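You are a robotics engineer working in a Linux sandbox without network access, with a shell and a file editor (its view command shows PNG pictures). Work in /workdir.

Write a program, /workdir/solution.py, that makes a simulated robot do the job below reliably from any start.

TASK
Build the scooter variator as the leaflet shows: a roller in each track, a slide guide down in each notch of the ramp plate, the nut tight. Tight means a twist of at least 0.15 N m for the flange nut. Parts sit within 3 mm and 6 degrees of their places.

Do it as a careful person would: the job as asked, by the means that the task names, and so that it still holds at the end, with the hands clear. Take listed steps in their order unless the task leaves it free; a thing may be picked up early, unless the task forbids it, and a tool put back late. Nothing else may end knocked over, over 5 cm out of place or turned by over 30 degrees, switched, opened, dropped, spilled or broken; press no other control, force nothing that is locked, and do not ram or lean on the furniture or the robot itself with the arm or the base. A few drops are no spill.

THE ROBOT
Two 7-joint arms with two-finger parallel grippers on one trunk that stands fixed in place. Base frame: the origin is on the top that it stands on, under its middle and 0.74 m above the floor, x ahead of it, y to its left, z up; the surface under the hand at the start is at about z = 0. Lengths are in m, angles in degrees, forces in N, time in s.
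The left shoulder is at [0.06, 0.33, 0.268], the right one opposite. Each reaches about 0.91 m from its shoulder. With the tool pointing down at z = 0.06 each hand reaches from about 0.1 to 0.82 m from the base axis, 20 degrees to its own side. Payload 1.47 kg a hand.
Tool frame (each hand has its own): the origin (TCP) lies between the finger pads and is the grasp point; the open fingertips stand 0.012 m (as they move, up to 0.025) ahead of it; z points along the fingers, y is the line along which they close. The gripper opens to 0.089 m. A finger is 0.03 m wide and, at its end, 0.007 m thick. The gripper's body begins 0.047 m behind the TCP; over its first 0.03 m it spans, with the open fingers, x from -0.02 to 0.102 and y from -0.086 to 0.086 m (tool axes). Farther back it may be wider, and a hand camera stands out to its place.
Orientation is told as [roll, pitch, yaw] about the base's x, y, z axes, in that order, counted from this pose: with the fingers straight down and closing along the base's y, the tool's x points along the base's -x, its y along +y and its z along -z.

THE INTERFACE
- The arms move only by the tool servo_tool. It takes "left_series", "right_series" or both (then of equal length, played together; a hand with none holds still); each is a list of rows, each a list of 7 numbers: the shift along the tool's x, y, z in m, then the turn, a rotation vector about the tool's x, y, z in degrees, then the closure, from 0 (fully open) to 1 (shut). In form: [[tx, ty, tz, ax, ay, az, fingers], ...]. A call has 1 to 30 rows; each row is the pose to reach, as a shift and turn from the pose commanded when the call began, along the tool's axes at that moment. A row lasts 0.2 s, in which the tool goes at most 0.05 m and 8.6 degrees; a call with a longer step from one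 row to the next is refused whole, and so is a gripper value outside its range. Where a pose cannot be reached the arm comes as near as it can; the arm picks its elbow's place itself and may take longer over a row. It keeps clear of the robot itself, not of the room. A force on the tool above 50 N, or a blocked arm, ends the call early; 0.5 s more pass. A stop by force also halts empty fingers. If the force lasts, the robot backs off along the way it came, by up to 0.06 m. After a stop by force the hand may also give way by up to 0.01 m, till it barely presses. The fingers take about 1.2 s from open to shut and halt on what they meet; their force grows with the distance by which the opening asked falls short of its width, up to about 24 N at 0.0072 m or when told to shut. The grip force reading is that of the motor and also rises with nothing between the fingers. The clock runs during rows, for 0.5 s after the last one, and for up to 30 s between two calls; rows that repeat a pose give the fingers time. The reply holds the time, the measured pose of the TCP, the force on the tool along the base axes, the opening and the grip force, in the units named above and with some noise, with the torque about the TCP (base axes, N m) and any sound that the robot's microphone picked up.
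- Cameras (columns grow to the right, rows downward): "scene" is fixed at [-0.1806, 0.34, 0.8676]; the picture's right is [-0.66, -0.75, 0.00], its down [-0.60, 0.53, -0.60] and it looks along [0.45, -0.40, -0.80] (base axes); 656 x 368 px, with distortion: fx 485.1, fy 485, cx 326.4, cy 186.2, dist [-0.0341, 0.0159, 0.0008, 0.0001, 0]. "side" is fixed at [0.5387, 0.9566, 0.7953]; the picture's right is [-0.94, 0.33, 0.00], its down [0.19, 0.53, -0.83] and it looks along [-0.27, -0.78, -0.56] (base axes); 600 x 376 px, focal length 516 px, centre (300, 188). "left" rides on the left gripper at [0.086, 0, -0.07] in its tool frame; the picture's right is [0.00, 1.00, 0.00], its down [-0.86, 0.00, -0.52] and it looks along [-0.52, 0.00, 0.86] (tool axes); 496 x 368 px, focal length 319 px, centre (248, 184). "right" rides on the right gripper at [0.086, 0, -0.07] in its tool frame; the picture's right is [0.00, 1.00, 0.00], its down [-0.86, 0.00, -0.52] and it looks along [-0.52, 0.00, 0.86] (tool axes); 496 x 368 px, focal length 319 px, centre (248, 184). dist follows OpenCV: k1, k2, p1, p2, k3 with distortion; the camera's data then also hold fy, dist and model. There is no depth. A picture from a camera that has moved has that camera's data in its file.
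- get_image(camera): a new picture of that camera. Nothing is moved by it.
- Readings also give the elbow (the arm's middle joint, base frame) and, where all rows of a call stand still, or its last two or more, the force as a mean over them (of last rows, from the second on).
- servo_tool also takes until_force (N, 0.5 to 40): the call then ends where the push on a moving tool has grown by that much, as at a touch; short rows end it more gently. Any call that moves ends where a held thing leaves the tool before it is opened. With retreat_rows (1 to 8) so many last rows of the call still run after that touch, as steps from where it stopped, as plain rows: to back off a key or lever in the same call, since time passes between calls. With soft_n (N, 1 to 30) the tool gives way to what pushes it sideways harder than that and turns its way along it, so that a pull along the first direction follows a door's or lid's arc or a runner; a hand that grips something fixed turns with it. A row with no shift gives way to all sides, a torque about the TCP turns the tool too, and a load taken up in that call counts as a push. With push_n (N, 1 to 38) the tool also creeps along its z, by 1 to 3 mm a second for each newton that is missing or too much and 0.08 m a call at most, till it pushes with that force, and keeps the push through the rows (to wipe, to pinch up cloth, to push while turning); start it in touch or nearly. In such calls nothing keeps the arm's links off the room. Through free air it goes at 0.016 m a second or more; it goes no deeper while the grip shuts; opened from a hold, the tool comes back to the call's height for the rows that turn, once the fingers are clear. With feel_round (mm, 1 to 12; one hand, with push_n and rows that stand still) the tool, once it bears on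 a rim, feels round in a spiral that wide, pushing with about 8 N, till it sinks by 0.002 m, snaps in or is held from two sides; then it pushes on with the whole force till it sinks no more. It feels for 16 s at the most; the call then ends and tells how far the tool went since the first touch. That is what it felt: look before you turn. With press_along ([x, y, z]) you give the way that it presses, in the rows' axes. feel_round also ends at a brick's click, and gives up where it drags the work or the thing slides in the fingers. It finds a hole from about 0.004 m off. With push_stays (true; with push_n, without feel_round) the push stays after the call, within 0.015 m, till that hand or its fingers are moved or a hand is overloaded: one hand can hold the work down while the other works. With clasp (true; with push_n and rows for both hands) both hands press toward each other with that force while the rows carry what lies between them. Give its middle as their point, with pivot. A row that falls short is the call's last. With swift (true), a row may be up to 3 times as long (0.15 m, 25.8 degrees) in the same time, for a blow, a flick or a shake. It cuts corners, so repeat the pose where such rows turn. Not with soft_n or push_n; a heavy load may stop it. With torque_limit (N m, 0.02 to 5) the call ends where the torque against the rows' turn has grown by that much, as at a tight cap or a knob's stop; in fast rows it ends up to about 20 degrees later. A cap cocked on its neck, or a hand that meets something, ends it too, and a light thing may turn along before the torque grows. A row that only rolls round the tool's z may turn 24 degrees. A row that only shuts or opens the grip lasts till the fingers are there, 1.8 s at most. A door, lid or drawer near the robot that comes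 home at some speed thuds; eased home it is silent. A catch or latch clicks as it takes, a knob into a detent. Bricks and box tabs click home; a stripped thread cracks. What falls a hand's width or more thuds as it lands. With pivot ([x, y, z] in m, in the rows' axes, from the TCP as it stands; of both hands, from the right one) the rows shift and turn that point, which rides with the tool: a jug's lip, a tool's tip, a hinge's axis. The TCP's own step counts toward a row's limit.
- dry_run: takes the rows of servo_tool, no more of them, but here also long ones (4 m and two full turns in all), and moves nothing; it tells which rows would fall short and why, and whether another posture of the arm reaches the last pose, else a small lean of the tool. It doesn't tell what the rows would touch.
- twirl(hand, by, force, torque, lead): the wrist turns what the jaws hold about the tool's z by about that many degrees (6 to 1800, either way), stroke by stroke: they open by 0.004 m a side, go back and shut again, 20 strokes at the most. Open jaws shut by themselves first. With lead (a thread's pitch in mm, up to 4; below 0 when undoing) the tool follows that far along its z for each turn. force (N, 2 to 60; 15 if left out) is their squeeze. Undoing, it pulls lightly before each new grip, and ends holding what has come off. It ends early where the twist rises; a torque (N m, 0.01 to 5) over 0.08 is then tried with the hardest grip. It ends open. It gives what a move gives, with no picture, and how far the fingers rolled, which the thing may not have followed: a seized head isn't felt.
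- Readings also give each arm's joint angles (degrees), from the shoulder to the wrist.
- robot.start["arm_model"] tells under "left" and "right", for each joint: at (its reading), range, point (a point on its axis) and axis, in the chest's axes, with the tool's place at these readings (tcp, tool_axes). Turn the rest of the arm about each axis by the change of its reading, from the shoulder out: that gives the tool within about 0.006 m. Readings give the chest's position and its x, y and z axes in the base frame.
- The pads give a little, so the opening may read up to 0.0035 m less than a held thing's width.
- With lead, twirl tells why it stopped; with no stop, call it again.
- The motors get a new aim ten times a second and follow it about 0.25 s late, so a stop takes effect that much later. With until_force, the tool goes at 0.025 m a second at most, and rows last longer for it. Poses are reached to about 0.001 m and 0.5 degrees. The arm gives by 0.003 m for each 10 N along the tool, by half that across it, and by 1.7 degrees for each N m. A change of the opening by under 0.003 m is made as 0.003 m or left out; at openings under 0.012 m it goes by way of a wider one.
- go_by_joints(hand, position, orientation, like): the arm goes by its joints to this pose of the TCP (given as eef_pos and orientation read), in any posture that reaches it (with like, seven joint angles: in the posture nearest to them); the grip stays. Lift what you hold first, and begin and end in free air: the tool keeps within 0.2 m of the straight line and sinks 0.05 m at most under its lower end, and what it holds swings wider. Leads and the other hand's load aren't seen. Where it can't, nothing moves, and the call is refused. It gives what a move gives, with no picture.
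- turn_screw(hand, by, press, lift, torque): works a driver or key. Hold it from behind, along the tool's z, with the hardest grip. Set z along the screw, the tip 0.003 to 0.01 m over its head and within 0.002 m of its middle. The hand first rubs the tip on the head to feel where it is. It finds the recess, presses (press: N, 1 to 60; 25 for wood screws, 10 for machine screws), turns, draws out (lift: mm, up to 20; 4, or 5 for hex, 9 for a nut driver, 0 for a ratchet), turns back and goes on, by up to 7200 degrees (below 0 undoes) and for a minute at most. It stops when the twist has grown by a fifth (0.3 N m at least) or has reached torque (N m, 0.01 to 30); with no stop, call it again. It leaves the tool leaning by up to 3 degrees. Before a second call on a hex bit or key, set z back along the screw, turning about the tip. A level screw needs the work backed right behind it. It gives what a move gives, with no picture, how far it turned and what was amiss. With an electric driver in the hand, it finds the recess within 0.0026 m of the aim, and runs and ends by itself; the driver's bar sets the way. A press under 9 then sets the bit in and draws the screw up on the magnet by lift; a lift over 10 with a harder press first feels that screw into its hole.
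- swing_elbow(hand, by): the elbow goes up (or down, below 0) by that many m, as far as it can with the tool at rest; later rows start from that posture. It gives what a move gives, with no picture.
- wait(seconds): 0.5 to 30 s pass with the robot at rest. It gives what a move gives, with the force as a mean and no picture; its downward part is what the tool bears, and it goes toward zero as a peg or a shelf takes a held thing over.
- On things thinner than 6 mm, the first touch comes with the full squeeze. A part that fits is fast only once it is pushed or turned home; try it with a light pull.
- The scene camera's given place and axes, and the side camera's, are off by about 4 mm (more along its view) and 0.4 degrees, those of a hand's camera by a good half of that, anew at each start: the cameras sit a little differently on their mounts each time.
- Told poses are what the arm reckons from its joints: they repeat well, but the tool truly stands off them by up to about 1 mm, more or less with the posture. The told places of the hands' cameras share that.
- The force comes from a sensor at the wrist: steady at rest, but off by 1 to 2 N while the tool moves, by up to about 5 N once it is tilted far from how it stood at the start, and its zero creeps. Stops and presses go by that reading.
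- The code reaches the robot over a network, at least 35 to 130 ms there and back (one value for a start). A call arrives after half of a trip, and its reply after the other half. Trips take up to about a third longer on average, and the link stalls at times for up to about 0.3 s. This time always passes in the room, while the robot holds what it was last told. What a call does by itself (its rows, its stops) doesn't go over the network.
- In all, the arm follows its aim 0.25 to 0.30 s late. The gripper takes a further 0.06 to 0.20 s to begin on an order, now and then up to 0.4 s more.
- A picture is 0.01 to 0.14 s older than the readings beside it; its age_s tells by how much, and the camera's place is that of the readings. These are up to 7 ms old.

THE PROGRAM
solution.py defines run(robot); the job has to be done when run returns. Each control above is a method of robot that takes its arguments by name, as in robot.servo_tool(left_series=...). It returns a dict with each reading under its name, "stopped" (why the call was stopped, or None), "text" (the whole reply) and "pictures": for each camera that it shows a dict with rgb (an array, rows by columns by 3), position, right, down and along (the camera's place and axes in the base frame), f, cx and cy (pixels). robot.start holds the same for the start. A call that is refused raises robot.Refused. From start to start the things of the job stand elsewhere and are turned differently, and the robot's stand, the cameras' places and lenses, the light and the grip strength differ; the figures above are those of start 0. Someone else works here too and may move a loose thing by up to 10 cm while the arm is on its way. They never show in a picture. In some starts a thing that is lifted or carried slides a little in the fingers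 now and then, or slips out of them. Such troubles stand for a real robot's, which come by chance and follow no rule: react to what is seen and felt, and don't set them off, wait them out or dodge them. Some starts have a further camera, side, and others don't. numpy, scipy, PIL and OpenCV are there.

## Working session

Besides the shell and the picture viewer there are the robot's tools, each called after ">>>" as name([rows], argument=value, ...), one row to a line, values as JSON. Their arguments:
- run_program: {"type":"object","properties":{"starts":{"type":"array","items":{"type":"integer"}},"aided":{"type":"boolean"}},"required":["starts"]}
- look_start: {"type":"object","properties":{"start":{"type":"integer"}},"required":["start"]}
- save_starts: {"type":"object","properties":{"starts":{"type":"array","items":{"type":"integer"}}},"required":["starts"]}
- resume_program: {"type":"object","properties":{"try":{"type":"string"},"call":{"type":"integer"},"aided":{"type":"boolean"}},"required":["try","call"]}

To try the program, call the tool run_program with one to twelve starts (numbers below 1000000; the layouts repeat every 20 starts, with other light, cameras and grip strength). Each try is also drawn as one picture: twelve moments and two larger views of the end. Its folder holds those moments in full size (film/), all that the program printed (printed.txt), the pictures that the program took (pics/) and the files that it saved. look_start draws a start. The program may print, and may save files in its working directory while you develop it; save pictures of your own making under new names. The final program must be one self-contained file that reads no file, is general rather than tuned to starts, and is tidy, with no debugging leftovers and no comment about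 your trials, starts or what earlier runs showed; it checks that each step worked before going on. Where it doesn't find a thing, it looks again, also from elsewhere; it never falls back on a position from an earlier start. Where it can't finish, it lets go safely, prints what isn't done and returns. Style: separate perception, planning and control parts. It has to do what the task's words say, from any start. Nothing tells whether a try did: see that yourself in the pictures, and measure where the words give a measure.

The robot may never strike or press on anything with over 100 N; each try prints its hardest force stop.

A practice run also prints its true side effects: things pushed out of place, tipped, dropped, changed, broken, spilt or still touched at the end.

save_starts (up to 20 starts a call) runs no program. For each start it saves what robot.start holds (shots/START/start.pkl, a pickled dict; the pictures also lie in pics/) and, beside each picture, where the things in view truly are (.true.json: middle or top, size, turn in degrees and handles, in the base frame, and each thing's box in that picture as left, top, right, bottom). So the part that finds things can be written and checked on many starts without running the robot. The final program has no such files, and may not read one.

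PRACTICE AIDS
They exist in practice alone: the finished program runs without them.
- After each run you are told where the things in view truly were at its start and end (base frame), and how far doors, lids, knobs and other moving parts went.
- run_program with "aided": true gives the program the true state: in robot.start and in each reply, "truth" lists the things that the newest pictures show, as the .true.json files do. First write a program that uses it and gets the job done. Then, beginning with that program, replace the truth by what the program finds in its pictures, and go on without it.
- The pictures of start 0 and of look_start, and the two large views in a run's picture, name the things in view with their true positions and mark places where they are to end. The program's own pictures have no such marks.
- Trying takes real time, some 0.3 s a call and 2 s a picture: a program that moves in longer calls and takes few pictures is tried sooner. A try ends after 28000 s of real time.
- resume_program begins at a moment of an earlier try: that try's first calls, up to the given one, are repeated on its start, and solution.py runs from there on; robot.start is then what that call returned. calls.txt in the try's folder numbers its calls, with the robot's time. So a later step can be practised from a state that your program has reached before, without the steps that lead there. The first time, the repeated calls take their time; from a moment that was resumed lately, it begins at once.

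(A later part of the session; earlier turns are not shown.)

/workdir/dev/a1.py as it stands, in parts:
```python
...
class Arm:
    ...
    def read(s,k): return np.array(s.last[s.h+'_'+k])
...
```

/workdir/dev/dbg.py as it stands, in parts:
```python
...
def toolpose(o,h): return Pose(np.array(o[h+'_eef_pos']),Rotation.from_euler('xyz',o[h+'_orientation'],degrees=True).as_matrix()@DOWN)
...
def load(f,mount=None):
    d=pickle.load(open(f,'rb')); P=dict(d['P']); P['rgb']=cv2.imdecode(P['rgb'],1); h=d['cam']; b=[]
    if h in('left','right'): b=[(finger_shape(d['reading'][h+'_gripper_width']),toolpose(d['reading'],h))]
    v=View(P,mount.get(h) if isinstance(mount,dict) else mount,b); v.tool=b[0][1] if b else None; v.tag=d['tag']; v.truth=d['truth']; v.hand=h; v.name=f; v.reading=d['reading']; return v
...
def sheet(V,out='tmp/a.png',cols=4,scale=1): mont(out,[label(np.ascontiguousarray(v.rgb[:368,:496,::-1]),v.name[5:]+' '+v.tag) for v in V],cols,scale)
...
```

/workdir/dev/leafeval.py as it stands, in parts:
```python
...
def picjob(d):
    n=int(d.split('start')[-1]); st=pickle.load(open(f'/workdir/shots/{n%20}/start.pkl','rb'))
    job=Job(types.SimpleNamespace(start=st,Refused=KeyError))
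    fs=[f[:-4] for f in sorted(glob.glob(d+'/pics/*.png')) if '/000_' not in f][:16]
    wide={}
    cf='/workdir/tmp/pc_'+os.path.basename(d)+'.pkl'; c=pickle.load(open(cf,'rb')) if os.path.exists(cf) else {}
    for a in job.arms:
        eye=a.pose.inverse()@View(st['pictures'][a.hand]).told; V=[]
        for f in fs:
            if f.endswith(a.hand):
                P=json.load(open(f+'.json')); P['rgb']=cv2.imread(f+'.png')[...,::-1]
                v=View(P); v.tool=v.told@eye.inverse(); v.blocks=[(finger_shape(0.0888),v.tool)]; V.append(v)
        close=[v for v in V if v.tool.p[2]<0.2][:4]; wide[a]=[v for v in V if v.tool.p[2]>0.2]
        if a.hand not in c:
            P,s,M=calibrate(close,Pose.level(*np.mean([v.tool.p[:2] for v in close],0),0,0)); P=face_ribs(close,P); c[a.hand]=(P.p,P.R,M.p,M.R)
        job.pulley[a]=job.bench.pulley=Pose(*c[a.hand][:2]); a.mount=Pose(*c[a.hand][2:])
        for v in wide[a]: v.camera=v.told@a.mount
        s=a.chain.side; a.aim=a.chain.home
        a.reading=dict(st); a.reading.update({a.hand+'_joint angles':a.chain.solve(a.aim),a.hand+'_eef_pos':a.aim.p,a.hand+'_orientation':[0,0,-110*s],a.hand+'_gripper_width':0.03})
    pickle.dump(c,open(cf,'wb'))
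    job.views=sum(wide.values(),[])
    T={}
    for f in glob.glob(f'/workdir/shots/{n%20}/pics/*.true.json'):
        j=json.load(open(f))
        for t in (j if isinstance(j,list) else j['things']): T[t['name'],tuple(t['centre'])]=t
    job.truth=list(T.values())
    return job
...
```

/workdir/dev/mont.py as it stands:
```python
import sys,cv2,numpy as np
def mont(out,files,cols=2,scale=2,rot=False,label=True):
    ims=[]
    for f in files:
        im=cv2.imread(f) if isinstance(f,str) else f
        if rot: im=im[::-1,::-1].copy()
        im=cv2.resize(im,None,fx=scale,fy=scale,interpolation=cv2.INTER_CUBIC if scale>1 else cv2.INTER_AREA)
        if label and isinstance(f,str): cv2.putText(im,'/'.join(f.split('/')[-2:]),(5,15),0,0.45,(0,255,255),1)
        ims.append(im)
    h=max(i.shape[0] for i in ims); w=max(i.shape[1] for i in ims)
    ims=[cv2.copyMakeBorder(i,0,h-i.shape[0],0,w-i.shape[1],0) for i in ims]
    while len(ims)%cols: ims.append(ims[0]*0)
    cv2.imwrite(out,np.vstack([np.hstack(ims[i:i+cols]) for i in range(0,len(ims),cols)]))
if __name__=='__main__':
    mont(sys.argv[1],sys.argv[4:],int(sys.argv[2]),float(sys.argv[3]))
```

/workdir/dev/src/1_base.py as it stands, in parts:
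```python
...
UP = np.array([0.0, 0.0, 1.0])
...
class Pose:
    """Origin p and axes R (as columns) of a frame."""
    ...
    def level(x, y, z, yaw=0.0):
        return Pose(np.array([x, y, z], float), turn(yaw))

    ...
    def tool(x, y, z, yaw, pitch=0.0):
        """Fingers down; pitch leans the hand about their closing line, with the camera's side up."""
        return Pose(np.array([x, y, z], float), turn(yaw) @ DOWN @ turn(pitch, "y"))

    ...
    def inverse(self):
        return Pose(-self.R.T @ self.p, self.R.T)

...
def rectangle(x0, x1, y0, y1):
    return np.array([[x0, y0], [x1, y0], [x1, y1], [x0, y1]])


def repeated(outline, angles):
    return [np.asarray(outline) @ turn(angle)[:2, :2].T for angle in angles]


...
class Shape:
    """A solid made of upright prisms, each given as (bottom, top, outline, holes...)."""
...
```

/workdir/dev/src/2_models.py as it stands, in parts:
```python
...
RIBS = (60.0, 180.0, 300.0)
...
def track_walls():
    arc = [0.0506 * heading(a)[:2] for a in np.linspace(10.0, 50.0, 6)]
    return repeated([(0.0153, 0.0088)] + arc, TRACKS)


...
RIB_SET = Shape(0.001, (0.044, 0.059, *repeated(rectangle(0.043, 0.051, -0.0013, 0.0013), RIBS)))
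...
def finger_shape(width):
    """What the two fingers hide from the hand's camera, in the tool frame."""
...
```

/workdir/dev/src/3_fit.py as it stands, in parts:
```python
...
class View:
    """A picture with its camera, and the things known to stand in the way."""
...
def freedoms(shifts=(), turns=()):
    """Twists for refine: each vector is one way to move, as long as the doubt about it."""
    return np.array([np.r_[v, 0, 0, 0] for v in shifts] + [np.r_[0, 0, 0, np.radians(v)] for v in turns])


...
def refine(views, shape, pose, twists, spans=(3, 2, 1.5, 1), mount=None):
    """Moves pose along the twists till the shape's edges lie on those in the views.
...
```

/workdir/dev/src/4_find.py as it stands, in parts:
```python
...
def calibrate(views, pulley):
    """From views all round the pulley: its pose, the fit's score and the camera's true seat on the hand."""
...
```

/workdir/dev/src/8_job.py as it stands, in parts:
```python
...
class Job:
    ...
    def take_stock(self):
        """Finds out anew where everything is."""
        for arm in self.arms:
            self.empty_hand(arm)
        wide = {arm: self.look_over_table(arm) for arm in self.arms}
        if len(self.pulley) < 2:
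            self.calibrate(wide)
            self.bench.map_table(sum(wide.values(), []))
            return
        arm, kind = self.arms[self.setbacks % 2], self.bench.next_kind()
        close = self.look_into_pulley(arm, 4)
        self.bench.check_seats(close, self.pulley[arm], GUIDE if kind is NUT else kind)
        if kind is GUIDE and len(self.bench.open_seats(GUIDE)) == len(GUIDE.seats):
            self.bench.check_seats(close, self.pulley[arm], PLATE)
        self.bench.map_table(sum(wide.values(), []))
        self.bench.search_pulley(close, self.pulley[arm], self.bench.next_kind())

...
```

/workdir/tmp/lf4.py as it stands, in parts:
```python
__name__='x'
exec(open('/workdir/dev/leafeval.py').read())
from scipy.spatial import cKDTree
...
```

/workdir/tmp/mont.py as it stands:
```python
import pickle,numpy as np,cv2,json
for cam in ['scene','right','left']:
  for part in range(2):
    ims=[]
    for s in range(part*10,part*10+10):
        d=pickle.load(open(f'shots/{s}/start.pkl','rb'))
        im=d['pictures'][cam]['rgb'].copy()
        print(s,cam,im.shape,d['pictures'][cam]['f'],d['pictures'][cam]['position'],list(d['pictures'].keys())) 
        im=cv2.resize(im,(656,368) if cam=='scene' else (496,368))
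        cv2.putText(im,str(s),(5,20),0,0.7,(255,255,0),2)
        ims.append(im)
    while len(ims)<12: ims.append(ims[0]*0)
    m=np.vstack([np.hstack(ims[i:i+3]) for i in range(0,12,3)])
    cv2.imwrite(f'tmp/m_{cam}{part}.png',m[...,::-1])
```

```bash
cd /workdir && grep -n "pulley\b\|calib\|seated\|PRINT" runs/047_start52/log.txt | grep -v picture | head -20 | cut -c1-200; grep -h "# calib\|# pulley" runs/047_*/log.txt | cut -c1-120; cat > tmp/a.py <<'E'
exec(open('/workdir/dev/dbg.py').read())
V=[load(f'runs/047_start52/v{i:03d}.pkl') for i in range(9,17)]
sheet(V[:6],'tmp/m.png',3)
E
python3 tmp/a.py
```

```text
20:   # pulley [353.8, -10.3, 0.0] [0.0, 0.0, 90.2] 0.38
29:   # calib [353.8, -11.1, 0.0] [0.0, 0.0, 89.7] 0.54
39:   # calib [354.7, -10.0, 0.0] [0.0, 0.0, 89.9] 0.53
101:   # seated sleeve d[0.4, 0.3, -0.0] r[-0.0, 0.3, 0.3] 0.2
169:   # PRINT Setback: the roller doesn't go down into its place.
204:   # seated roller d[-0.5, 2.6, -0.2] r[0.0, 0.0, 1.8] 0.06
205:   # seated roller d[-2.7, -0.6, 0.3] r[0.1, -0.0, -1.5] 0.07
206:   # seated roller d[-0.9, -2.8, -0.2] r[-0.0, -0.0, -0.8] 0.08
207:   # seated roller d[2.0, -2.2, -0.4] r[0.0, -0.1, -1.9] 0.07
208:   # seated roller d[1.9, -0.5, -0.2] r[-0.1, 0.0, -0.1] 0.07
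209:   # seated roller d[-0.5, 2.5, -0.5] r[0.1, 0.1, 0.7] 0.07
274:   # PRINT Setback: the roller doesn't go down into its place.
330:   # seated roller d[0.6, -2.3, -0.5] r[0.0, -0.1, 2.0] 0.07
331:   # seated roller d[2.0, 0.5, -0.2] r[0.3, 0.0, 1.6] 0.08
332:   # seated roller d[1.3, 2.3, 0.1] r[0.0, -0.0, -0.4] 0.07
333:   # seated roller d[-0.8, 2.1, -0.2] r[0.0, -0.1, -1.0] 0.06
334:   # seated roller d[-2.5, -1.4, -0.3] r[0.1, -0.0, -1.8] 0.06
335:   # seated roller d[0.2, -1.6, -0.1] r[0.0, 0.1, 2.3] 0.06
407:   # PRINT Setback: the roller doesn't go down into its place.
462:   # seated roller d[-2.3, 1.8, -0.3] r[-0.1, 0.1, -0.9] 0.07
   # pulley [304.8, -113.0, 0.0] [0.0, 0.0, 0.1] 0.48
   # calib [304.5, -109.6, 0.0] [0.0, 0.0, 0.3] 0.63
   # calib [304.7, -110.4, 0.0] [0.0, 0.0, 0.1] 0.6
   # pulley [353.8, -10.3, 0.0] [0.0, 0.0, 90.2] 0.38
   # calib [353.8, -11.1, 0.0] [0.0, 0.0, 89.7] 0.54
   # calib [354.7, -10.0, 0.0] [0.0, 0.0, 89.9] 0.53
   # pulley [353.2, -12.3, 0.0] [0.0, 0.0, -0.2] 0.36
   # calib [355.0, -9.4, 0.0] [0.0, 0.0, 0.3] 0.61
   # calib [354.5, -10.4, 0.0] [0.0, 0.0, 0.0] 0.59
   # pulley [255.4, -111.8, 0.0] [0.0, 0.0, 1.0] 0.41
   # calib [255.2, -109.7, 0.0] [0.0, 0.0, 0.5] 0.6
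   # calib [254.8, -110.4, 0.0] [0.0, 0.0, 0.3] 0.59
   # pulley [355.4, 40.1, 0.0] [0.0, 0.0, -0.1] 0.35
   # calib [355.6, 39.4, 0.0] [0.0, 0.0, -0.1] 0.61
   # calib [355.2, 40.7, 0.0] [0.0, 0.0, 0.0] 0.54
   # pulley [305.5, 90.1, 0.0] [0.0, 0.0, 0.1] 0.56
   # calib [305.1, 90.1, 0.0] [0.0, 0.0, -0.0] 0.57
   # calib [304.9, 90.2, 0.0] [0.0, 0.0, -0.4] 0.58
   # pulley [309.0, -111.7, 0.0] [0.0, 0.0, 0.2] 0.35
   # calib [305.1, -109.6, 0.0] [0.0, 0.0, 0.0] 0.58
   # calib [305.0, -110.4, 0.0] [0.0, 0.0, 0.3] 0.6
   # pulley [352.9, -111.6, 0.0] [0.0, 0.0, -0.3] 0.46
   # calib [354.8, -109.8, 0.0] [0.0, 0.0, 0.2] 0.6
   # calib [355.2, -110.1, 0.0] [0.0, 0.0, 0.4] 0.64
```

View /workdir/tmp/m.png

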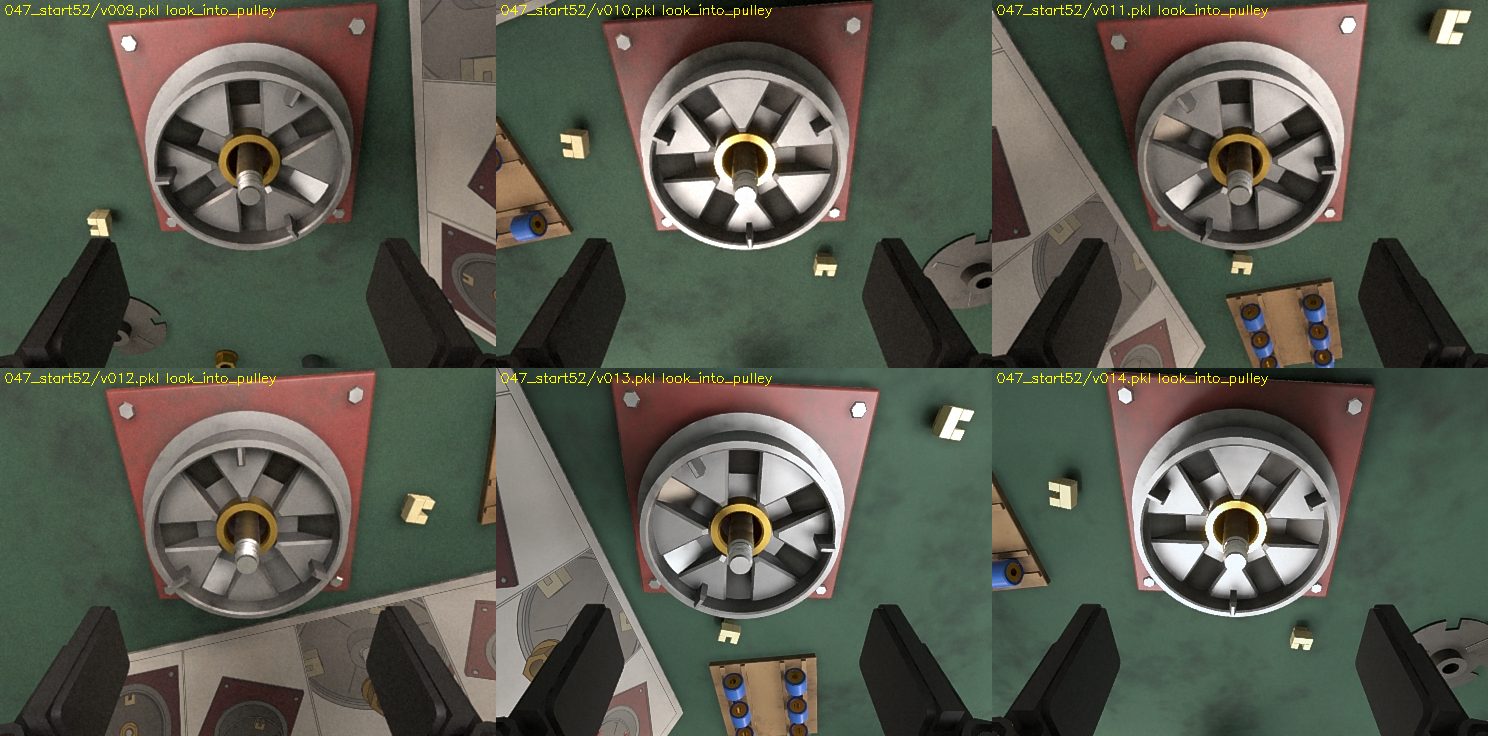

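```bash
cd /workdir && cp tmp/final_v1.py solution.py; cat dev/src/2_models.py dev/src/3_fit.py | sed -n '14,330p'
```

```text
    return np.array(half + [(x, -y) for x, y in reversed(half)])


def notched_disc():
    arc = [0.0485 * heading(a)[:2] for a in np.linspace(7.1, 112.9, 20)]
    return np.vstack(repeated([(0.0366, -0.006), (0.0366, 0.006)] + arc, (0, 120, 240)))


def track_walls():
    arc = [0.0506 * heading(a)[:2] for a in np.linspace(10.0, 50.0, 6)]
    return repeated([(0.0153, 0.0088)] + arc, TRACKS)


BASE = Shape(0.003, (0.0, 0.008, rectangle(-0.074, 0.074, -0.074, 0.074)))
RIB_SET = Shape(0.001, (0.044, 0.059, *repeated(rectangle(0.043, 0.051, -0.0013, 0.0013), RIBS)))
PULLEY = Shape(0.003,
               (0.0, 0.008, rectangle(-0.074, 0.074, -0.074, 0.074)),
               (0.026, 0.030, ring(0.0624, 64)),
               (0.030, 0.056, ring(0.0538, 64), ring(0.0506, 64)),
               (0.030, 0.044, *track_walls()),
               (0.030, 0.042, ring(0.0175), ring(0.0133)),
               (0.044, 0.059, *repeated(rectangle(0.043, 0.051, -0.0013, 0.0013), RIBS)),
               (0.030, 0.077, ring(0.0055, 16)))


@dataclass(eq=False)
class Kind:
    """A sort of loose part.  Directions are in the part's own frame."""
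    name: str
    shape: Shape
    colour: str
    patches: list   # (radius, height) of the patch of that colour that it may show from above
    rests: list     # (axes, least turn that looks the same) for each way to lie; the first is that of its seat
    ups: list       # directions that may point up in its seat
    closings: list  # directions along which the fingers may close to build it in
    width: float    # between the fingers then
    grip: float     # height of the fingertips over its middle then
    seats: list     # its places, in the pulley's frame

    def underside(self, axes):
        """How far it reaches below its middle with these axes."""
        return -(self.shape.points @ axes[2]).min()


AS_IS, ON_SIDE, UPSIDE_DOWN = np.eye(3), turn(90, "x"), turn(180, "x")
ALL_ROUND = [heading(a) for a in range(0, 360, 15)]
NUT_LEAN = 111  # as it lies on its flange's rim and on a flat

SLEEVE = Kind(
    "sleeve", Shape(0.0015, (-0.0207, 0.0207, ring(0.012), ring(0.0074))),
    colour="dark", patches=[(0.012, 0.041), (0.015, 0.015)], rests=[(AS_IS, 0), (ON_SIDE, 180)],
    ups=[UP, -UP], closings=ALL_ROUND, width=0.024, grip=0.011, seats=[Pose.level(0, 0, 0.029)])
ROLLER = Kind(
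    "roller", Shape(0.001, (-0.0073, 0.0073, ring(0.0096)), (-0.0074, 0.0074, ring(0.007))),
    colour="blue", patches=[(0.009, 0.016)], rests=[(ON_SIDE, 180), (AS_IS, 0)],
    ups=ALL_ROUND, closings=[UP, -UP], width=0.015, grip=0.002,
    seats=[Pose(0.028 * heading(a) + 0.040 * UP, turn(a) @ ON_SIDE) for a in TRACKS])
PLATE = Kind(
    "ramp plate", Shape(0.002, (-0.007, -0.004, notched_disc()), (-0.004, 0.007, ring(0.014), ring(0.0073, 24))),
    colour="grey", patches=[(0.046, 0.003)], rests=[(AS_IS, 120)],
    ups=[UP], closings=ALL_ROUND, width=0.028, grip=-0.002, seats=[Pose.level(0, 0, 0.057, RIBS[0])])
GUIDE = Kind(
    "slide guide", Shape(0.001, (-0.0085, 0.0, slotted(-0.0043, 0.0057)), (0.0, 0.0085, slotted(-0.0065, 0.008))),
    colour="cream", patches=[(0.008, 0.013)],
    rests=[(axes, 360) for axes in (AS_IS, UPSIDE_DOWN, ON_SIDE, ON_SIDE.T, turn(90, "y"), turn(-90, "y"))],
    ups=[UP], closings=ALL_ROUND[6::12], width=0.016, grip=0.002,
    seats=[Pose(0.0418 * heading(a) + 0.053 * UP, turn(a)) for a in RIBS])
NUT = Kind(
    "flange nut", Shape(0.001, (-0.006, -0.004, ring(0.0134), ring(0.006, 24)),
                        (-0.004, 0.006, ring(0.01097, 6, 30.0), ring(0.006, 24))),
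    colour="brass", patches=[(0.012, 0.008)], rests=[(AS_IS, 60), (UPSIDE_DOWN, 60), (turn(NUT_LEAN, "y"), 360)],
    ups=[UP], closings=ALL_ROUND[::4], width=0.019, grip=-0.0015, seats=[Pose.level(0, 0, 0.070)])
KINDS = (SLEEVE, ROLLER, PLATE, GUIDE, NUT)


def finger_reach(width):
    """How far the fingertips stand ahead of the TCP at this opening."""
    return np.sqrt(0.055 ** 2 - (width / 2 - 0.009) ** 2) - 0.030


def finger_shape(width):
    """What the two fingers hide from the hand's camera, in the tool frame."""
    tip, y = finger_reach(width), width / 2

    def pair(half_length, thickness):
        return repeated(rectangle(-half_length, half_length, y - 0.0002, y + thickness), (0, 180))

    return Shape(0.01, (tip - 0.07, tip, *pair(0.0165, 0.0078)), (tip - 0.07, tip - 0.007, *pair(0.009, 0.015)),
                 (tip - 0.07, tip - 0.032, *pair(0.018, 0.030)), (tip - 0.07, tip - 0.044, *pair(0.018, 0.060)))


# ======================================================================================
# Perception
# ======================================================================================

def colour_masks(rgb):
    """Masks of the colours that tell the things apart, judged against the green of the table."""
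    red, light, blue = cv2.split(np.log(cv2.GaussianBlur(rgb.astype(np.float32), None, 0.7) + 4))
    overexposed = np.minimum(red, light) > np.log(245)
    red, blue = red - light, blue - light
    greenness = -np.maximum(red, blue) * (light > 3.5)
    table = greenness >= 0.5 * np.percentile(greenness, 98)
    red, blue = red - np.median(red[table]), blue - np.median(blue[table])
    green = np.hypot(red, blue) < 0.13
    lighting = ndimage.median_filter(np.where(green, light, np.median(light[table]))[4::8, 4::8], 11)
    light = light - cv2.resize(lighting, light.shape[::-1])
    grey = (abs(red - 0.29) < 0.11) & (abs(blue - 0.13) < 0.1)
    pale = light > 0.6 - 0.4 * cv2.blur(green.astype(np.float32), (25, 25))  # the pulley is bright too, the table isn't
    cream = (abs(red - 0.31) < 0.12) & (blue > -0.3) & ((blue < 0.03) | (blue < 0.22) & pale)
    return {"table": green & (light > -0.4), "grey": grey, "dark": grey | green & (light < -0.4) | (light < -0.9),
            "blue": blue > 0.4, "brass": blue < -0.3, "warm": red - blue > 0.4, "red": (red > 0.55) & (blue > 0.05),
            "wood": (abs(red - 0.53) < 0.12) & (abs(blue + 0.15) < 0.17),
            "cream": cream | overexposed, "glare": (light > 0.55) | overexposed}


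def gradient_products(rgb):
    """Products of the relative colour gradients, at twice the picture's size."""
    image = cv2.resize(rgb.astype(np.float32), None, fx=2, fy=2, interpolation=cv2.INTER_CUBIC)
    image = cv2.GaussianBlur(image, None, 1.0)
    level = cv2.GaussianBlur(image.mean(2), None, 6.0)[..., None] + 25.0
    gx, gy = (cv2.Sobel(image, cv2.CV_32F, *order) / (4 * level) for order in ((1, 0), (0, 1)))
    return np.dstack([(gx * gx).mean(2), (gx * gy).mean(2), (gy * gy).mean(2)])


class View:
    """A picture with its camera, and the things known to stand in the way."""

    def __init__(self, picture, mount=None, blocks=()):
        self.rgb = np.ascontiguousarray(picture["rgb"])
        self.focal, self.centre = picture["f"], np.array([picture["cx"], picture["cy"]]) - 0.5
        if picture.get("dist") is not None:
            lens = np.array([[self.focal, 0, self.centre[0]], [0, picture["fy"], self.centre[1]], [0, 0, 1]])
            plain = lens.copy()
            plain[1, 1] = self.focal
            self.rgb = cv2.undistort(self.rgb, lens, np.array(picture["dist"], float), None, plain)
        axes = np.array([picture["right"], picture["down"], picture["along"]], float).T
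        self.told = Pose(np.array(picture["position"], float), Rotation.from_matrix(axes).as_matrix())
        self.camera = self.told @ mount if mount else self.told
        self.blocks = list(blocks)
        self.size = np.array(self.rgb.shape[1::-1])
        self.colours, self.gradients = colour_masks(self.rgb), gradient_products(self.rgb)

    def behind(self, things):
        """The same view, with these things (shape, pose) in the way too."""
        view = copy.copy(self)
        view.blocks = self.blocks + list(things)
        return view

    def project(self, points):
        local = self.camera.inward(points)
        return self.focal * local[..., :2] / np.maximum(local[..., 2:], 1e-3) + self.centre

    def rays(self, pixels):
        local = np.concatenate([(pixels - self.centre) / self.focal, np.ones_like(pixels[..., :1])], -1)
        return local / np.linalg.norm(local, axis=-1, keepdims=True) @ self.camera.R.T

    def shows(self, pixels, border=3):
        return ((pixels > border) & (pixels < self.size - 1 - border)).all(-1)

    def depth(self, rays, things):
        depth = np.full(len(rays), np.inf)
        for shape, pose in things:
            depth = np.minimum(depth, shape.cast(pose.inward(self.camera.p), rays @ pose.R))
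        return depth

    def sees(self, points, things=()):
        sight = points - self.camera.p
        distance = np.linalg.norm(sight, axis=1)
        free = self.depth(sight / distance[:, None], self.blocks + list(things)) > distance - 0.0004
        return free & self.shows(self.project(points))

    def cover(self, things):
        """Mask of the pixels that the things cover."""
        mask = np.zeros(self.size[::-1], np.uint8)
        for shape, pose in things:
            for bottom, top, _, _, outlines in shape.prisms:
                low, high = ([(16 * self.project(pose.outward(np.c_[o, np.full(len(o), z)]))).astype(np.int32)
                              for o in outlines] for z in (bottom, top))
                walls = [np.stack([a, np.roll(a, 1, 0), np.roll(b, 1, 0), b], 1) for a, b in zip(low, high)]
                for polygons in [low, high] + [[wall] for wall in np.vstack(walls)]:
                    cv2.fillPoly(mask, polygons, 1, shift=4)
        return mask > 0

    def contrast(self, pixels, normals):
        """Relative change of colour per pixel across edges with these normals; pixels is (n, m, 2)."""
        xx, xy, yy = cv2.remap(self.gradients, (2 * pixels + 0.5).astype(np.float32), None, cv2.INTER_LINEAR).T
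        nx, ny = normals.T
        across = np.maximum(xx * nx * nx + 2 * xy * nx * ny + yy * ny * ny, 0)
        return (across ** 1.5 / (xx + yy + 1e-9)).T

    def edges(self, shape, pose):
        """The shape's edge points that are in sight, their pixels and their normals in the picture."""
        points, tangents = shape.edges(pose.inward(self.camera.p))
        points, tangents = pose.outward(points), tangents @ pose.R.T
        seen = self.sees(points, [(shape, pose)])
        points, pixels = points[seen], self.project(points[seen])
        along = self.project(points + 1e-4 * tangents[seen]) - pixels
        along /= np.linalg.norm(along, axis=1, keepdims=True) + 1e-12
        return points, pixels, along[:, ::-1] * [1, -1]


def clarity(contrast):
    """How surely there is an edge, from 0 to 1."""
    return contrast ** 2 / (contrast ** 2 + 0.04 ** 2)


def freedoms(shifts=(), turns=()):
    """Twists for refine: each vector is one way to move, as long as the doubt about it."""
    return np.array([np.r_[v, 0, 0, 0] for v in shifts] + [np.r_[0, 0, 0, np.radians(v)] for v in turns])


ON_TABLE = freedoms(0.01 * np.eye(3)[:2], [20 * UP])
ANYHOW = freedoms(0.003 * np.eye(3), 15 * np.eye(3))
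MOUNT_DOUBT = np.r_[[0.003] * 3, [np.radians(0.3)] * 3]


def sweep(views, shape, pose, reach, axes=np.eye(3)[:2]):
    """Tries all shifts of pose along two axes, up to reach.  Returns the best pose and its score."""
    pixel = min(np.linalg.norm(pose.p - view.camera.p) / view.focal for view in views)
    steps = np.linspace(-reach, reach, 2 * int(np.ceil(reach / (1.2 * pixel))) + 1)
    shifts = np.array(list(itertools.product(steps, steps))) @ axes
    total, count = np.zeros(len(shifts)), 12
    for view in views:
        points, pixels, normals = (a[::1 + len(a) // 150] for a in view.edges(shape, pose))
        if len(points):
            slopes = (view.project(points[:, None] + 0.001 * axes) - pixels[:, None]) / 0.001
            total += clarity(view.contrast(pixels[:, None] + shifts @ axes.T @ slopes, normals)).sum(0)
            count += len(points)
    return Pose(pose.p + shifts[total.argmax()], pose.R), total.max() / count


def edge_offsets(view, pixels, normals, span):
    """Distance to the clearest edge near each pixel along its normal, and how clear that edge is."""
    steps = np.arange(-span - 0.5, span + 0.51, 0.5)
    profile = view.contrast(pixels[:, None] + steps[:, None] * normals[:, None], normals)
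    left, middle, right = profile[:, :-2], profile[:, 1:-1], profile[:, 2:]
    merit = ((middle >= left) & (middle > right)) * np.sqrt(middle) * np.exp(-0.5 * (steps[1:-1] / span) ** 2)
    best = np.arange(len(pixels)), merit.argmax(1)
    bend = np.minimum(left[best] - 2 * middle[best] + right[best], -1e-9)
    offsets = steps[1:-1][best[1]] + np.clip(0.25 * (left[best] - right[best]) / bend, -0.25, 0.25)
    return offsets, clarity(middle[best]) * (merit[best] > 0)


def refine(views, shape, pose, twists, spans=(3, 2, 1.5, 1), mount=None):
    """Moves pose along the twists till the shape's edges lie on those in the views.

    With mount, the camera's seat on the hand is fitted too.  Returns pose, score and mount.
    """
    total, score = np.zeros(len(twists) + (6 if mount else 0)), 0.0
    for span in spans:
        rows, offsets, weights = [], [], []
        for view in views:
            points, pixels, normals = view.edges(shape, pose)
            if len(points) < 12:
                continue
            local, slope = view.camera.inward(points), (pixels - view.centre) / view.focal
            gain = view.focal / local[:, 2:] * np.c_[normals, -(normals * slope).sum(1)]
            world = gain @ view.camera.R.T
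            row = np.c_[world, np.cross(points - pose.p, world)] @ twists.T
            rows.append(np.c_[row, -np.c_[gain, np.cross(local, gain)] * MOUNT_DOUBT] if mount else row)
            offset, weight = edge_offsets(view, pixels, normals, span)
            offsets.append(offset)
            weights.append(weight)
        if not rows:
            return pose, 0.0, mount
        rows, offsets, weights = np.vstack(rows), np.concatenate(offsets), np.concatenate(weights)
        step = np.zeros_like(total)
        for tolerance in np.geomspace(span, 0.4, 6):
            weighted = rows.T * (weights / (1 + ((offsets - rows @ step) / tolerance) ** 2))
            step = np.linalg.solve(weighted @ rows + np.eye(len(step)), weighted @ offsets - total)
        total += step
        score = float(np.mean(weights * np.exp(-0.5 * ((offsets - rows @ step) / 0.7) ** 2)))
        pose = pose.moved(step[:len(twists)] @ twists)
        if mount:
            mount = mount @ Pose.level(0, 0, 0).moved(step[-6:] * MOUNT_DOUBT)
            for view in views:
                view.camera = view.told @ mount
    return pose, score, mount
```

```bash
cd /workdir && sed -n '/^def calibrate/,$p' dev/src/3_fit.py; cat dev/src/4_find.py; cat > tmp/q1.py <<'E'
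__name__='x'
exec(open('/workdir/dev/leafeval.py').read())
INNER=Shape(0.001,(0.030, 0.044, *track_walls()),(0.044, 0.059, *repeated(rectangle(0.043, 0.051, -0.0013, 0.0013), RIBS)))
def sets():
    for d in sorted(glob.glob('/workdir/runs/047_*')):
        A=[v for v in map(load,sorted(glob.glob(d+'/v*.pkl'))[:16]) if v.tag.startswith('look_into')]
        for h in ('left','right'): yield d[-9:]+h,[v for v in A if v.hand==h][:4]
    for d in D:
        st=pickle.load(open(f"/workdir/shots/{int(d[-3:])%20}/start.pkl",'rb'))
        fs=[f[:-4] for f in sorted(glob.glob(d+'/pics/*.png')) if '/000_' not in f][8:16]
        for h in ('left','right'):
            eye=toolpose(st,h).inverse()@View(st['pictures'][h]).told; V=[]
            for f in fs:
                if f.endswith(h):
                    P=json.load(open(f+'.json')); P['rgb']=cv2.imread(f+'.png')[...,::-1]
                    v=View(P); v.tool=v.told@eye.inverse(); v.blocks=[(finger_shape(0.0888),v.tool)]; V.append(v)
            yield d[-9:]+h,V
if len(sys.argv)>1:
  for name,V in sets():
    c=np.mean([v.tool.p[:2] for v in V],0); out=[]
    for y0 in (0,90):
        P,s,M=calibrate(V,Pose.level(*c,0,y0))
        out.append((round(s,2),[round(refine(V,RIB_SET,P@Pose.level(0,0,0,y-y0),freedoms([0.0002*UP]),(1,))[1],2) for y in (0,90,180,270)]))
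    print(name,out,flush=True)
E
time python3 tmp/q1.py 1
```

```text
class Overhead:
    """What a set of views shows, as maps from above."""

    def __init__(self, views, x_range, y_range, step=0.002):
        self.views, self.step = views, step
        self.unhidden = [~view.cover(view.blocks) for view in views]
        self.xs, self.ys = np.arange(*x_range, step), np.arange(*y_range, step)

    def share(self, colour, z):
        """For each cell at height z, the share of the views that show this colour there."""
        total = 0.0
        for view, unhidden in zip(self.views, self.unhidden):
            layers = np.dstack([view.colours[colour] & unhidden, unhidden]).astype(np.float32)
            total += cv2.remap(layers, view.project(self.cells(z)).astype(np.float32), None, cv2.INTER_LINEAR)
        return total[..., 0] / np.maximum(total[..., 1], 1)

    def room(self, obstacles):
        """For each cell of the table, the distance to the nearest of the obstacles."""
        return np.array([distances(obstacles, row) for row in self.cells(0.0)])

    def cells(self, z):
        return np.stack(np.meshgrid(self.xs, self.ys, [z], indexing="ij"), -1)[:, :, 0]

    def points(self, cells):
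        return np.c_[self.xs[cells[:, 0]], self.ys[cells[:, 1]]]

    def patches(self, colour, radius, z):
        """(score, middle) of round patches of the colour that stand alone."""
        size = int(2 * radius / self.step)
        reach = np.hypot(*np.mgrid[-size:size + 1, -size:size + 1]) * self.step / radius
        inside, around = reach <= 1, (reach > 1.4) & (reach <= 2)
        response = cv2.filter2D(self.share(colour, z), -1, inside / inside.sum() - around / around.sum())
        peaks = np.argwhere((response > 0.15) & (response == ndimage.maximum_filter(response, 2 * size + 1)))
        return [(float(response[i, j]), np.array([self.xs[i], self.ys[j], z])) for i, j in peaks]


def largest(mask):
    labels, _ = ndimage.label(mask)
    return mask & (labels == np.bincount(labels[mask], minlength=1).argmax())


@dataclass(eq=False)
class Part:
    kind: Kind
    pose: Pose
    score: float = 1.0

    @property
    def points(self):
        return self.pose.outward(self.kind.shape.points)

    @property
    def up(self):
        """The direction that is to point up in its seat."""
        if self.kind is ROLLER:
            return unit(UP - self.pose.R[:, 2] * self.pose.R[2, 2] + 1e-6 * self.pose.R[:, 0])
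        return max((self.pose.R @ up for up in self.kind.ups), key=itemgetter(2))

    @property
    def lean(self):
        return angle_between(self.up, UP)

    def blocks(self):
        """Obstacles that cover it."""
        for bottom, top, corners, *_ in self.kind.shape.prisms:
            points = self.pose.outward(np.vstack([np.c_[corners, np.full(len(corners), z)] for z in (bottom, top)]))
            sides = ring(1.0, 12, azimuth(max(self.pose.R.T, key=lambda axis: np.hypot(*axis[:2]))))
            yield bounded(np.c_[sides, np.zeros(12), (points[:, :2] @ sides.T).max(0)], points[:, 2].max())


def likeness(views, kind, pose):
    """How well the kind's colour fills its outline at this pose, and no more than that."""
    inside, around = [[0.0]], [[0.0]]
    for view in views:
        distance = np.linalg.norm(pose.p - view.camera.p)
        steps = np.linspace(-1.4, 1.4, 25) * kind.shape.radius * view.focal / distance
        pixels = view.project(pose.p) + np.array(list(itertools.product(steps, steps)))
        rays = view.rays(pixels)
        depth = view.depth(rays, [(kind.shape, pose)])
        covered = np.isfinite(depth)
        near, wider = (ndimage.binary_dilation(covered.reshape(25, 25), iterations=n).ravel() for n in (1, 3))
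        seen = view.shows(pixels) & (view.depth(rays, view.blocks) > np.minimum(depth, distance))
        for chosen, samples in ((covered, inside), (wider & ~near, around)):
            columns, rows = pixels[chosen & seen].round().astype(int).T
            coloured = view.colours[kind.colour][rows, columns]
            samples.append(coloured[coloured | ~view.colours["glare"][rows, columns]])
    return float(np.concatenate(inside).mean() - np.concatenate(around).mean())


def opacity(views, kind, pose):
    """How surely the known edges are gone that a part at this pose would hide."""
    shown = [[0.5]]
    for view in views:
        for block_shape, block_pose in view.blocks:
            points, pixels, normals = view.edges(block_shape, block_pose)
            hidden = ~view.sees(points, [(kind.shape, pose)])
            if hidden.any():
                shown.append(clarity(view.contrast(pixels[hidden, None], normals[hidden]))[:, 0])
    return float(1 - np.concatenate(shown).mean() / 0.75)


def fitted(views, kind, pose, twists, floor=None):
    """The part that fits best near the pose, scored by its edges, its face and how it rests on the floor."""
    pose, score, _ = refine(views, kind.shape, pose, twists)
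    blends_in = kind is SLEEVE and floor is not None and floor > 0.03  # its colour is that of the pulley
    score *= np.sqrt(np.clip((opacity if blends_in else likeness)(views, kind, pose), 0.1, 1))
    if floor is not None:
        score /= 1 + (max(abs(pose.p[2] - kind.underside(pose.R) - floor) - 0.003, 0) / 0.02) ** 2
    return Part(kind, pose, float(score))


def triangulate(views, shape, pose, reach):
    """Seeks the shape in each view alone.  Returns the pose where the lines of sight meet, and a score."""
    matrix, vector, scores = 0.02 * np.outer(UP, UP), 0.02 * pose.p[2] * UP, []
    for view in views:
        found, score = sweep([view], shape, pose, reach)
        sight = unit(found.p - view.camera.p)
        across = score * (np.eye(3) - np.outer(sight, sight))
        matrix, vector = matrix + across, vector + across @ found.p
        scores.append(score)
    return Pose(np.linalg.solve(matrix + 1e-6 * np.eye(3), vector + 1e-6 * pose.p), pose.R), np.mean(scores)


def locate(views, kind, point, floor, reach=0.01, step=15):
    """The loose part near the point, lying in whatever way matches the views best."""
    probes = point + np.c_[ring(0.3 * kind.shape.radius, 4), [0.01] * 4]
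    views = [view for view in views if view.sees(probes).any()] or views[-1:]
    twists = ON_TABLE if len(views) == 1 else np.vstack([ON_TABLE, freedoms([0.002 * UP], 4 * np.eye(3)[:2])])
    options = []
    for axes, period in kind.rests:
        middle = np.r_[point[:2], floor + kind.underside(axes)]
        options += [triangulate(views, kind.shape, Pose(middle, turn(yaw) @ axes), reach)
                    for yaw in np.arange(0, period or 1, min(step, 0.2 / kind.shape.radius))]
    likeliest = sorted(options, key=second)[-8:]
    return max((fitted(views, kind, pose, twists, floor) for pose, _ in likeliest), key=by_score)


def leaning_round(pose, lean, count):
    """The pose, leant by this angle toward so many sides."""
    return [pose.moved(np.r_[0, 0, 0, np.radians(lean) * side, 0]) for side in ring(1.0, count)]


def locate_leaning(views, level, floor):
    """A part that leans on something, from the pose in which it would lie level; it takes two or more views."""
    kind = level.kind
    poses = leaning_round(level.pose, 12, 8) + leaning_round(level.pose, 24, 12) + leaning_round(level.pose, 38, 12)
    for axes, period in kind.rests:
        for yaw in range(0, period or 1, 30):
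            poses += leaning_round(Pose(level.pose.p, turn(yaw) @ axes), 25, 6)
    poses = [pose.at_height(floor + kind.underside(pose.R)) for pose in poses]
    for reach, spread in ((0.01, 9), (0.003, 0)):
        options = sorted((triangulate(views, kind.shape, pose, reach) for pose in poses), key=second)[-8:]
        poses = [pose for pose, _ in options]
        poses += [leant for pose in poses for leant in leaning_round(pose, spread, 6) if spread]
    parts = sorted((fitted(views, kind, pose, ANYHOW, floor) for pose in poses), key=by_score)
    return max((fitted(views, kind, part.pose, ANYHOW, floor) for part in parts[-3:]), key=by_score)


def identify(views, kind, point, floor):
    """The part near the point in close views: lying level, unless it clearly leans."""
    level = locate(views, kind, point, floor)
    if len(views) < 2 or level.score > 0.5:
        return level
    leaning = locate_leaning(views, level, floor)
    return leaning if leaning.score > 1.15 * level.score else level


def settle(view, part, floor):
    """A part that stands about right is taken to stand level, and is placed by this view alone."""
    pose = part.pose
    if part.lean < (8 if part.kind is not PLATE else 2):
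        pose = Pose(pose.p, swing(part.up, UP) @ pose.R)
        resting = floor + part.kind.underside(pose.R)
        pose = pose.at_height(resting if abs(pose.p[2] - resting) < 0.003 else pose.p[2])
    return fitted([view], part.kind, pose, ON_TABLE, floor)


def calibrate(views, pulley):
    """From views all round the pulley: its pose, the fit's score and the camera's true seat on the hand."""
    anywhere = freedoms(0.01 * np.eye(3), [UP])
    seen = [refine([view], PULLEY, sweep([view], PULLEY, pulley, 0.016)[0], anywhere, (4, 3, 2, 1.5))[0].p
            for view in views]
    pulley = Pose(np.mean(seen, 0) * [1, 1, 0], pulley.R)
    mount = Pose(np.median([(pulley.p - p) @ view.told.R for p, view in zip(seen, views)], 0), np.eye(3))
    for view in views:
        view.camera = view.told @ mount
    return refine(views, PULLEY, pulley, ON_TABLE, (4, 3, 2, 1.5, 1, 1), mount)


def refit_held(view, held, tool, lifted):
    """The held part as the hand's camera sees it.

    While it stands, only its place between the pads is in doubt; once lifted, how far it has slid down.
    """
    (x, y, z), shape, pose = tool.R.T, held.kind.shape, tool @ held.pose
    way, reach = (UP, 0.005) if lifted else (x, 0.004)
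    aside, twists = 0.0003 / reach * y, freedoms([0.003 * way, 0.0001 * x, 0.00005 * y], [0.1 * z])
    tilts, spins = [0], []
    if held.kind is PLATE:  # large enough to show all of its pose
        aside, tilts = (0.5 * x, range(-9, 10, 3)) if lifted else (aside, tilts)
        twists, spins = freedoms([0.003 * way, 0.002 * x, 0.0001 * y], [5 * z, 2 * y * lifted]), range(-14, 15, 2)

    def best(starts):
        return max((refine([view], shape, start, twists)[:2] for start in starts), key=second)

    tilted = [pose.moved(np.r_[0, 0, 0, np.radians(tilt) * y]) for tilt in tilts]
    pose, score = best(sweep([view], shape, start, reach, np.array([way, aside]))[0] for start in tilted)
    if spins:
        pose, score = best(pose @ Pose.level(0, 0, 0, spin) for spin in spins)
    return Part(held.kind, tool.inverse() @ pose, score)


def refit_seated(views, kind, seat):
    """The part that shows at or near this place."""
    yaws = {NUT: range(0, 60, 15), PLATE: range(-6, 7, 2)}.get(kind, [0])
    starts = [sweep(views, kind.shape, Pose(seat.p, turn(yaw) @ seat.R), 0.002)[0] for yaw in yaws]
    twists = freedoms(np.diag([0.001, 0.001, 0.0005]), np.diag([1, 1, 3]))
    return max((fitted(views, kind, pose, twists) for pose in starts), key=by_score)


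def on_shaft(views, kind, seat):
    """The plate or the nut, if it shows on the shaft, however it is turned or far from tight; or None."""
    rises = (0, 0.0025, 0.005, 0.007) if kind is NUT else (0,)
    part = max((refit_seated(views, kind, seat.raised(rise)) for rise in rises), key=by_score)
    return part if part.score > 0.25 and flat_distance(part.pose.p, seat.p) < 0.002 and part.lean < 8 else None


def bronze_share(views, seat):
    """How much of the bush's bronze shows where the sleeve's upper end belongs."""
    end = seat.outward(np.c_[ring(0.0098), np.full(32, 0.0207)])
    shown = [[1.0]]
    for view in views:
        columns, rows = view.project(end[view.sees(end)]).round().astype(int).T
        shown.append(view.colours["warm"][rows, columns])
    return np.concatenate(shown).mean()


def is_seated(views, kind, seat):
    """Whether the views show a part of this kind sitting well in this place."""
    part = refit_seated(views, kind, seat)
    shows = bronze_share(views, seat) < 0.3 and part.score > 0.1 if kind is SLEEVE else part.score > 0.27
    askew = kind is PLATE and abs(wrap(part.pose.yaw - seat.yaw)) > 1.5
    return shows and not askew and part.lean < 5 and np.linalg.norm(part.pose.p - seat.p) < 0.0025
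_start119left [(0.63, [0.41, 0.16, 0.11, 0.18]), (0.46, [0.39, 0.17, 0.12, 0.2])]
_start119right [(0.6, [0.38, 0.12, 0.09, 0.13]), (0.31, [0.23, 0.14, 0.08, 0.13])]
7_start52left [(0.59, [0.36, 0.16, 0.1, 0.15]), (0.54, [0.35, 0.16, 0.1, 0.15])]
7_start52right [(0.6, [0.39, 0.12, 0.1, 0.13]), (0.53, [0.39, 0.12, 0.1, 0.13])]
7_start56left [(0.61, [0.43, 0.13, 0.09, 0.15]), (0.28, [0.19, 0.14, 0.1, 0.13])]
7_start56right [(0.59, [0.36, 0.1, 0.08, 0.12]), (0.25, [0.26, 0.13, 0.08, 0.11])]
7_start64left [(0.59, [0.41, 0.16, 0.1, 0.15]), (0.53, [0.4, 0.16, 0.1, 0.15])]
7_start64right [(0.59, [0.38, 0.12, 0.07, 0.12]), (0.53, [0.38, 0.13, 0.09, 0.13])]
7_start66left [(0.6, [0.39, 0.13, 0.1, 0.15]), (0.55, [0.38, 0.14, 0.1, 0.15])]
7_start66right [(0.54, [0.31, 0.06, 0.07, 0.09]), (0.21, [0.15, 0.08, 0.06, 0.09])]
7_start73left [(0.57, [0.39, 0.09, 0.08, 0.12]), (0.5, [0.37, 0.09, 0.07, 0.12])]
7_start73right [(0.59, [0.38, 0.13, 0.07, 0.13]), (0.51, [0.38, 0.13, 0.07, 0.13])]
7_start79left [(0.58, [0.35, 0.1, 0.08, 0.12]), (0.21, [0.14, 0.12, 0.06, 0.12])]
7_start79right [(0.59, [0.37, 0.12, 0.09, 0.12]), (0.3, [0.22, 0.12, 0.08, 0.14])]
7_start90left [(0.6, [0.35, 0.14, 0.1, 0.15]), (0.54, [0.35, 0.14, 0.1, 0.14])]
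7_start90right [(0.64, [0.43, 0.14, 0.1, 0.16]), (0.29, [0.26, 0.14, 0.09, 0.16])]
_start100left [(0.62, [0.43, 0.15, 0.1, 0.15]), (0.22, [0.19, 0.18, 0.08, 0.16])]
_start100right [(0.59, [0.36, 0.08, 0.07, 0.1]), (0.51, [0.36, 0.09, 0.08, 0.1])]
_start101left [(0.6, [0.39, 0.14, 0.1, 0.15]), (0.54, [0.39, 0.14, 0.1, 0.14])]
_start101right [(0.57, [0.4, 0.1, 0.07, 0.11]), (0.5, [0.4, 0.1, 0.07, 0.11])]
_start102left [(0.62, [0.39, 0.13, 0.08, 0.12]), (0.55, [0.39, 0.13, 0.08, 0.13])]
_start102right [(0.53, [0.33, 0.07, 0.05, 0.07]), (0.2, [0.19, 0.09, 0.06, 0.08])]
_start103left [(0.59, [0.39, 0.12, 0.07, 0.12]), (0.52, [0.37, 0.12, 0.08, 0.13])]
_start103right [(0.6, [0.41, 0.13, 0.08, 0.14]), (0.25, [0.22, 0.15, 0.08, 0.16])]
_start104left [(0.58, [0.4, 0.1, 0.08, 0.11]), (0.5, [0.39, 0.11, 0.07, 0.11])]
_start104right [(0.59, [0.42, 0.12, 0.07, 0.13]), (0.52, [0.43, 0.11, 0.07, 0.12])]
_start105left [(0.62, [0.45, 0.15, 0.1, 0.16]), (0.27, [0.27, 0.16, 0.1, 0.16])]
_start105right [(0.55, [0.34, 0.06, 0.06, 0.09]), (0.47, [0.33, 0.06, 0.06, 0.09])]
_start106left [(0.58, [0.38, 0.08, 0.07, 0.1]), (0.51, [0.37, 0.09, 0.08, 0.1])]
_start106right [(0.6, [0.41, 0.12, 0.08, 0.13]), (0.53, [0.39, 0.12, 0.08, 0.13])]
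_start107left [(0.58, [0.39, 0.13, 0.08, 0.12]), (0.52, [0.4, 0.12, 0.08, 0.12])]
_start107right [(0.58, [0.4, 0.1, 0.08, 0.12]), (0.51, [0.41, 0.11, 0.08, 0.12])]
_start108left [(0.61, [0.38, 0.15, 0.1, 0.16]), (0.54, [0.38, 0.15, 0.1, 0.15])]
_start108right [(0.6, [0.39, 0.13, 0.09, 0.12]), (0.53, [0.38, 0.13, 0.09, 0.14])]
_start109left [(0.6, [0.4, 0.16, 0.1, 0.15]), (0.53, [0.39, 0.15, 0.09, 0.15])]
_start109right [(0.62, [0.37, 0.14, 0.08, 0.16]), (0.56, [0.38, 0.15, 0.09, 0.16])]
_start110left [(0.58, [0.34, 0.11, 0.08, 0.11]), (0.52, [0.33, 0.11, 0.08, 0.12])]
_start110right [(0.54, [0.31, 0.07, 0.06, 0.08]), (0.2, [0.16, 0.08, 0.04, 0.09])]
_start111left [(0.53, [0.34, 0.08, 0.06, 0.08]), (0.46, [0.33, 0.08, 0.06, 0.08])]
_start111right [(0.6, [0.4, 0.12, 0.09, 0.13]), (0.53, [0.4, 0.12, 0.09, 0.13])]
_start112left [(0.59, [0.37, 0.13, 0.09, 0.13]), (0.53, [0.36, 0.11, 0.09, 0.13])]
_start112right [(0.59, [0.4, 0.11, 0.09, 0.13]), (0.52, [0.39, 0.11, 0.08, 0.13])]
_start113left [(0.62, [0.41, 0.16, 0.11, 0.16]), (0.39, [0.33, 0.16, 0.12, 0.16])]
_start113right [(0.59, [0.4, 0.1, 0.07, 0.12]), (0.22, [0.17, 0.1, 0.06, 0.11])]
_start114left [(0.57, [0.38, 0.1, 0.1, 0.12]), (0.49, [0.35, 0.11, 0.09, 0.12])]
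_start114right [(0.6, [0.37, 0.11, 0.09, 0.14]), (0.54, [0.37, 0.13, 0.09, 0.14])]
_start115left [(0.61, [0.41, 0.13, 0.09, 0.15]), (0.54, [0.39, 0.14, 0.1, 0.14])]
_start115right [(0.56, [0.35, 0.08, 0.07, 0.1]), (0.49, [0.35, 0.08, 0.07, 0.11])]
_start116left [(0.58, [0.37, 0.13, 0.08, 0.11]), (0.51, [0.38, 0.15, 0.08, 0.12])]
_start116right [(0.57, [0.37, 0.12, 0.09, 0.13]), (0.51, [0.37, 0.13, 0.09, 0.13])]
_start117left [(0.61, [0.39, 0.14, 0.11, 0.16]), (0.27, [0.16, 0.16, 0.1, 0.17])]
_start117right [(0.58, [0.36, 0.07, 0.07, 0.09]), (0.2, [0.15, 0.1, 0.06, 0.11])]
_start118left [(0.6, [0.37, 0.11, 0.07, 0.12]), (0.32, [0.24, 0.11, 0.08, 0.12])]
_start118right [(0.63, [0.45, 0.16, 0.09, 0.16]), (0.55, [0.42, 0.15, 0.09, 0.15])]
_start119left [(0.62, [0.39, 0.16, 0.1, 0.15]), (0.48, [0.39, 0.16, 0.12, 0.18])]
_start119right [(0.61, [0.39, 0.11, 0.09, 0.12]), (0.28, [0.21, 0.14, 0.08, 0.15])]
real	1m30.612s
user	1m19.722s
sys	0m2.053s
```

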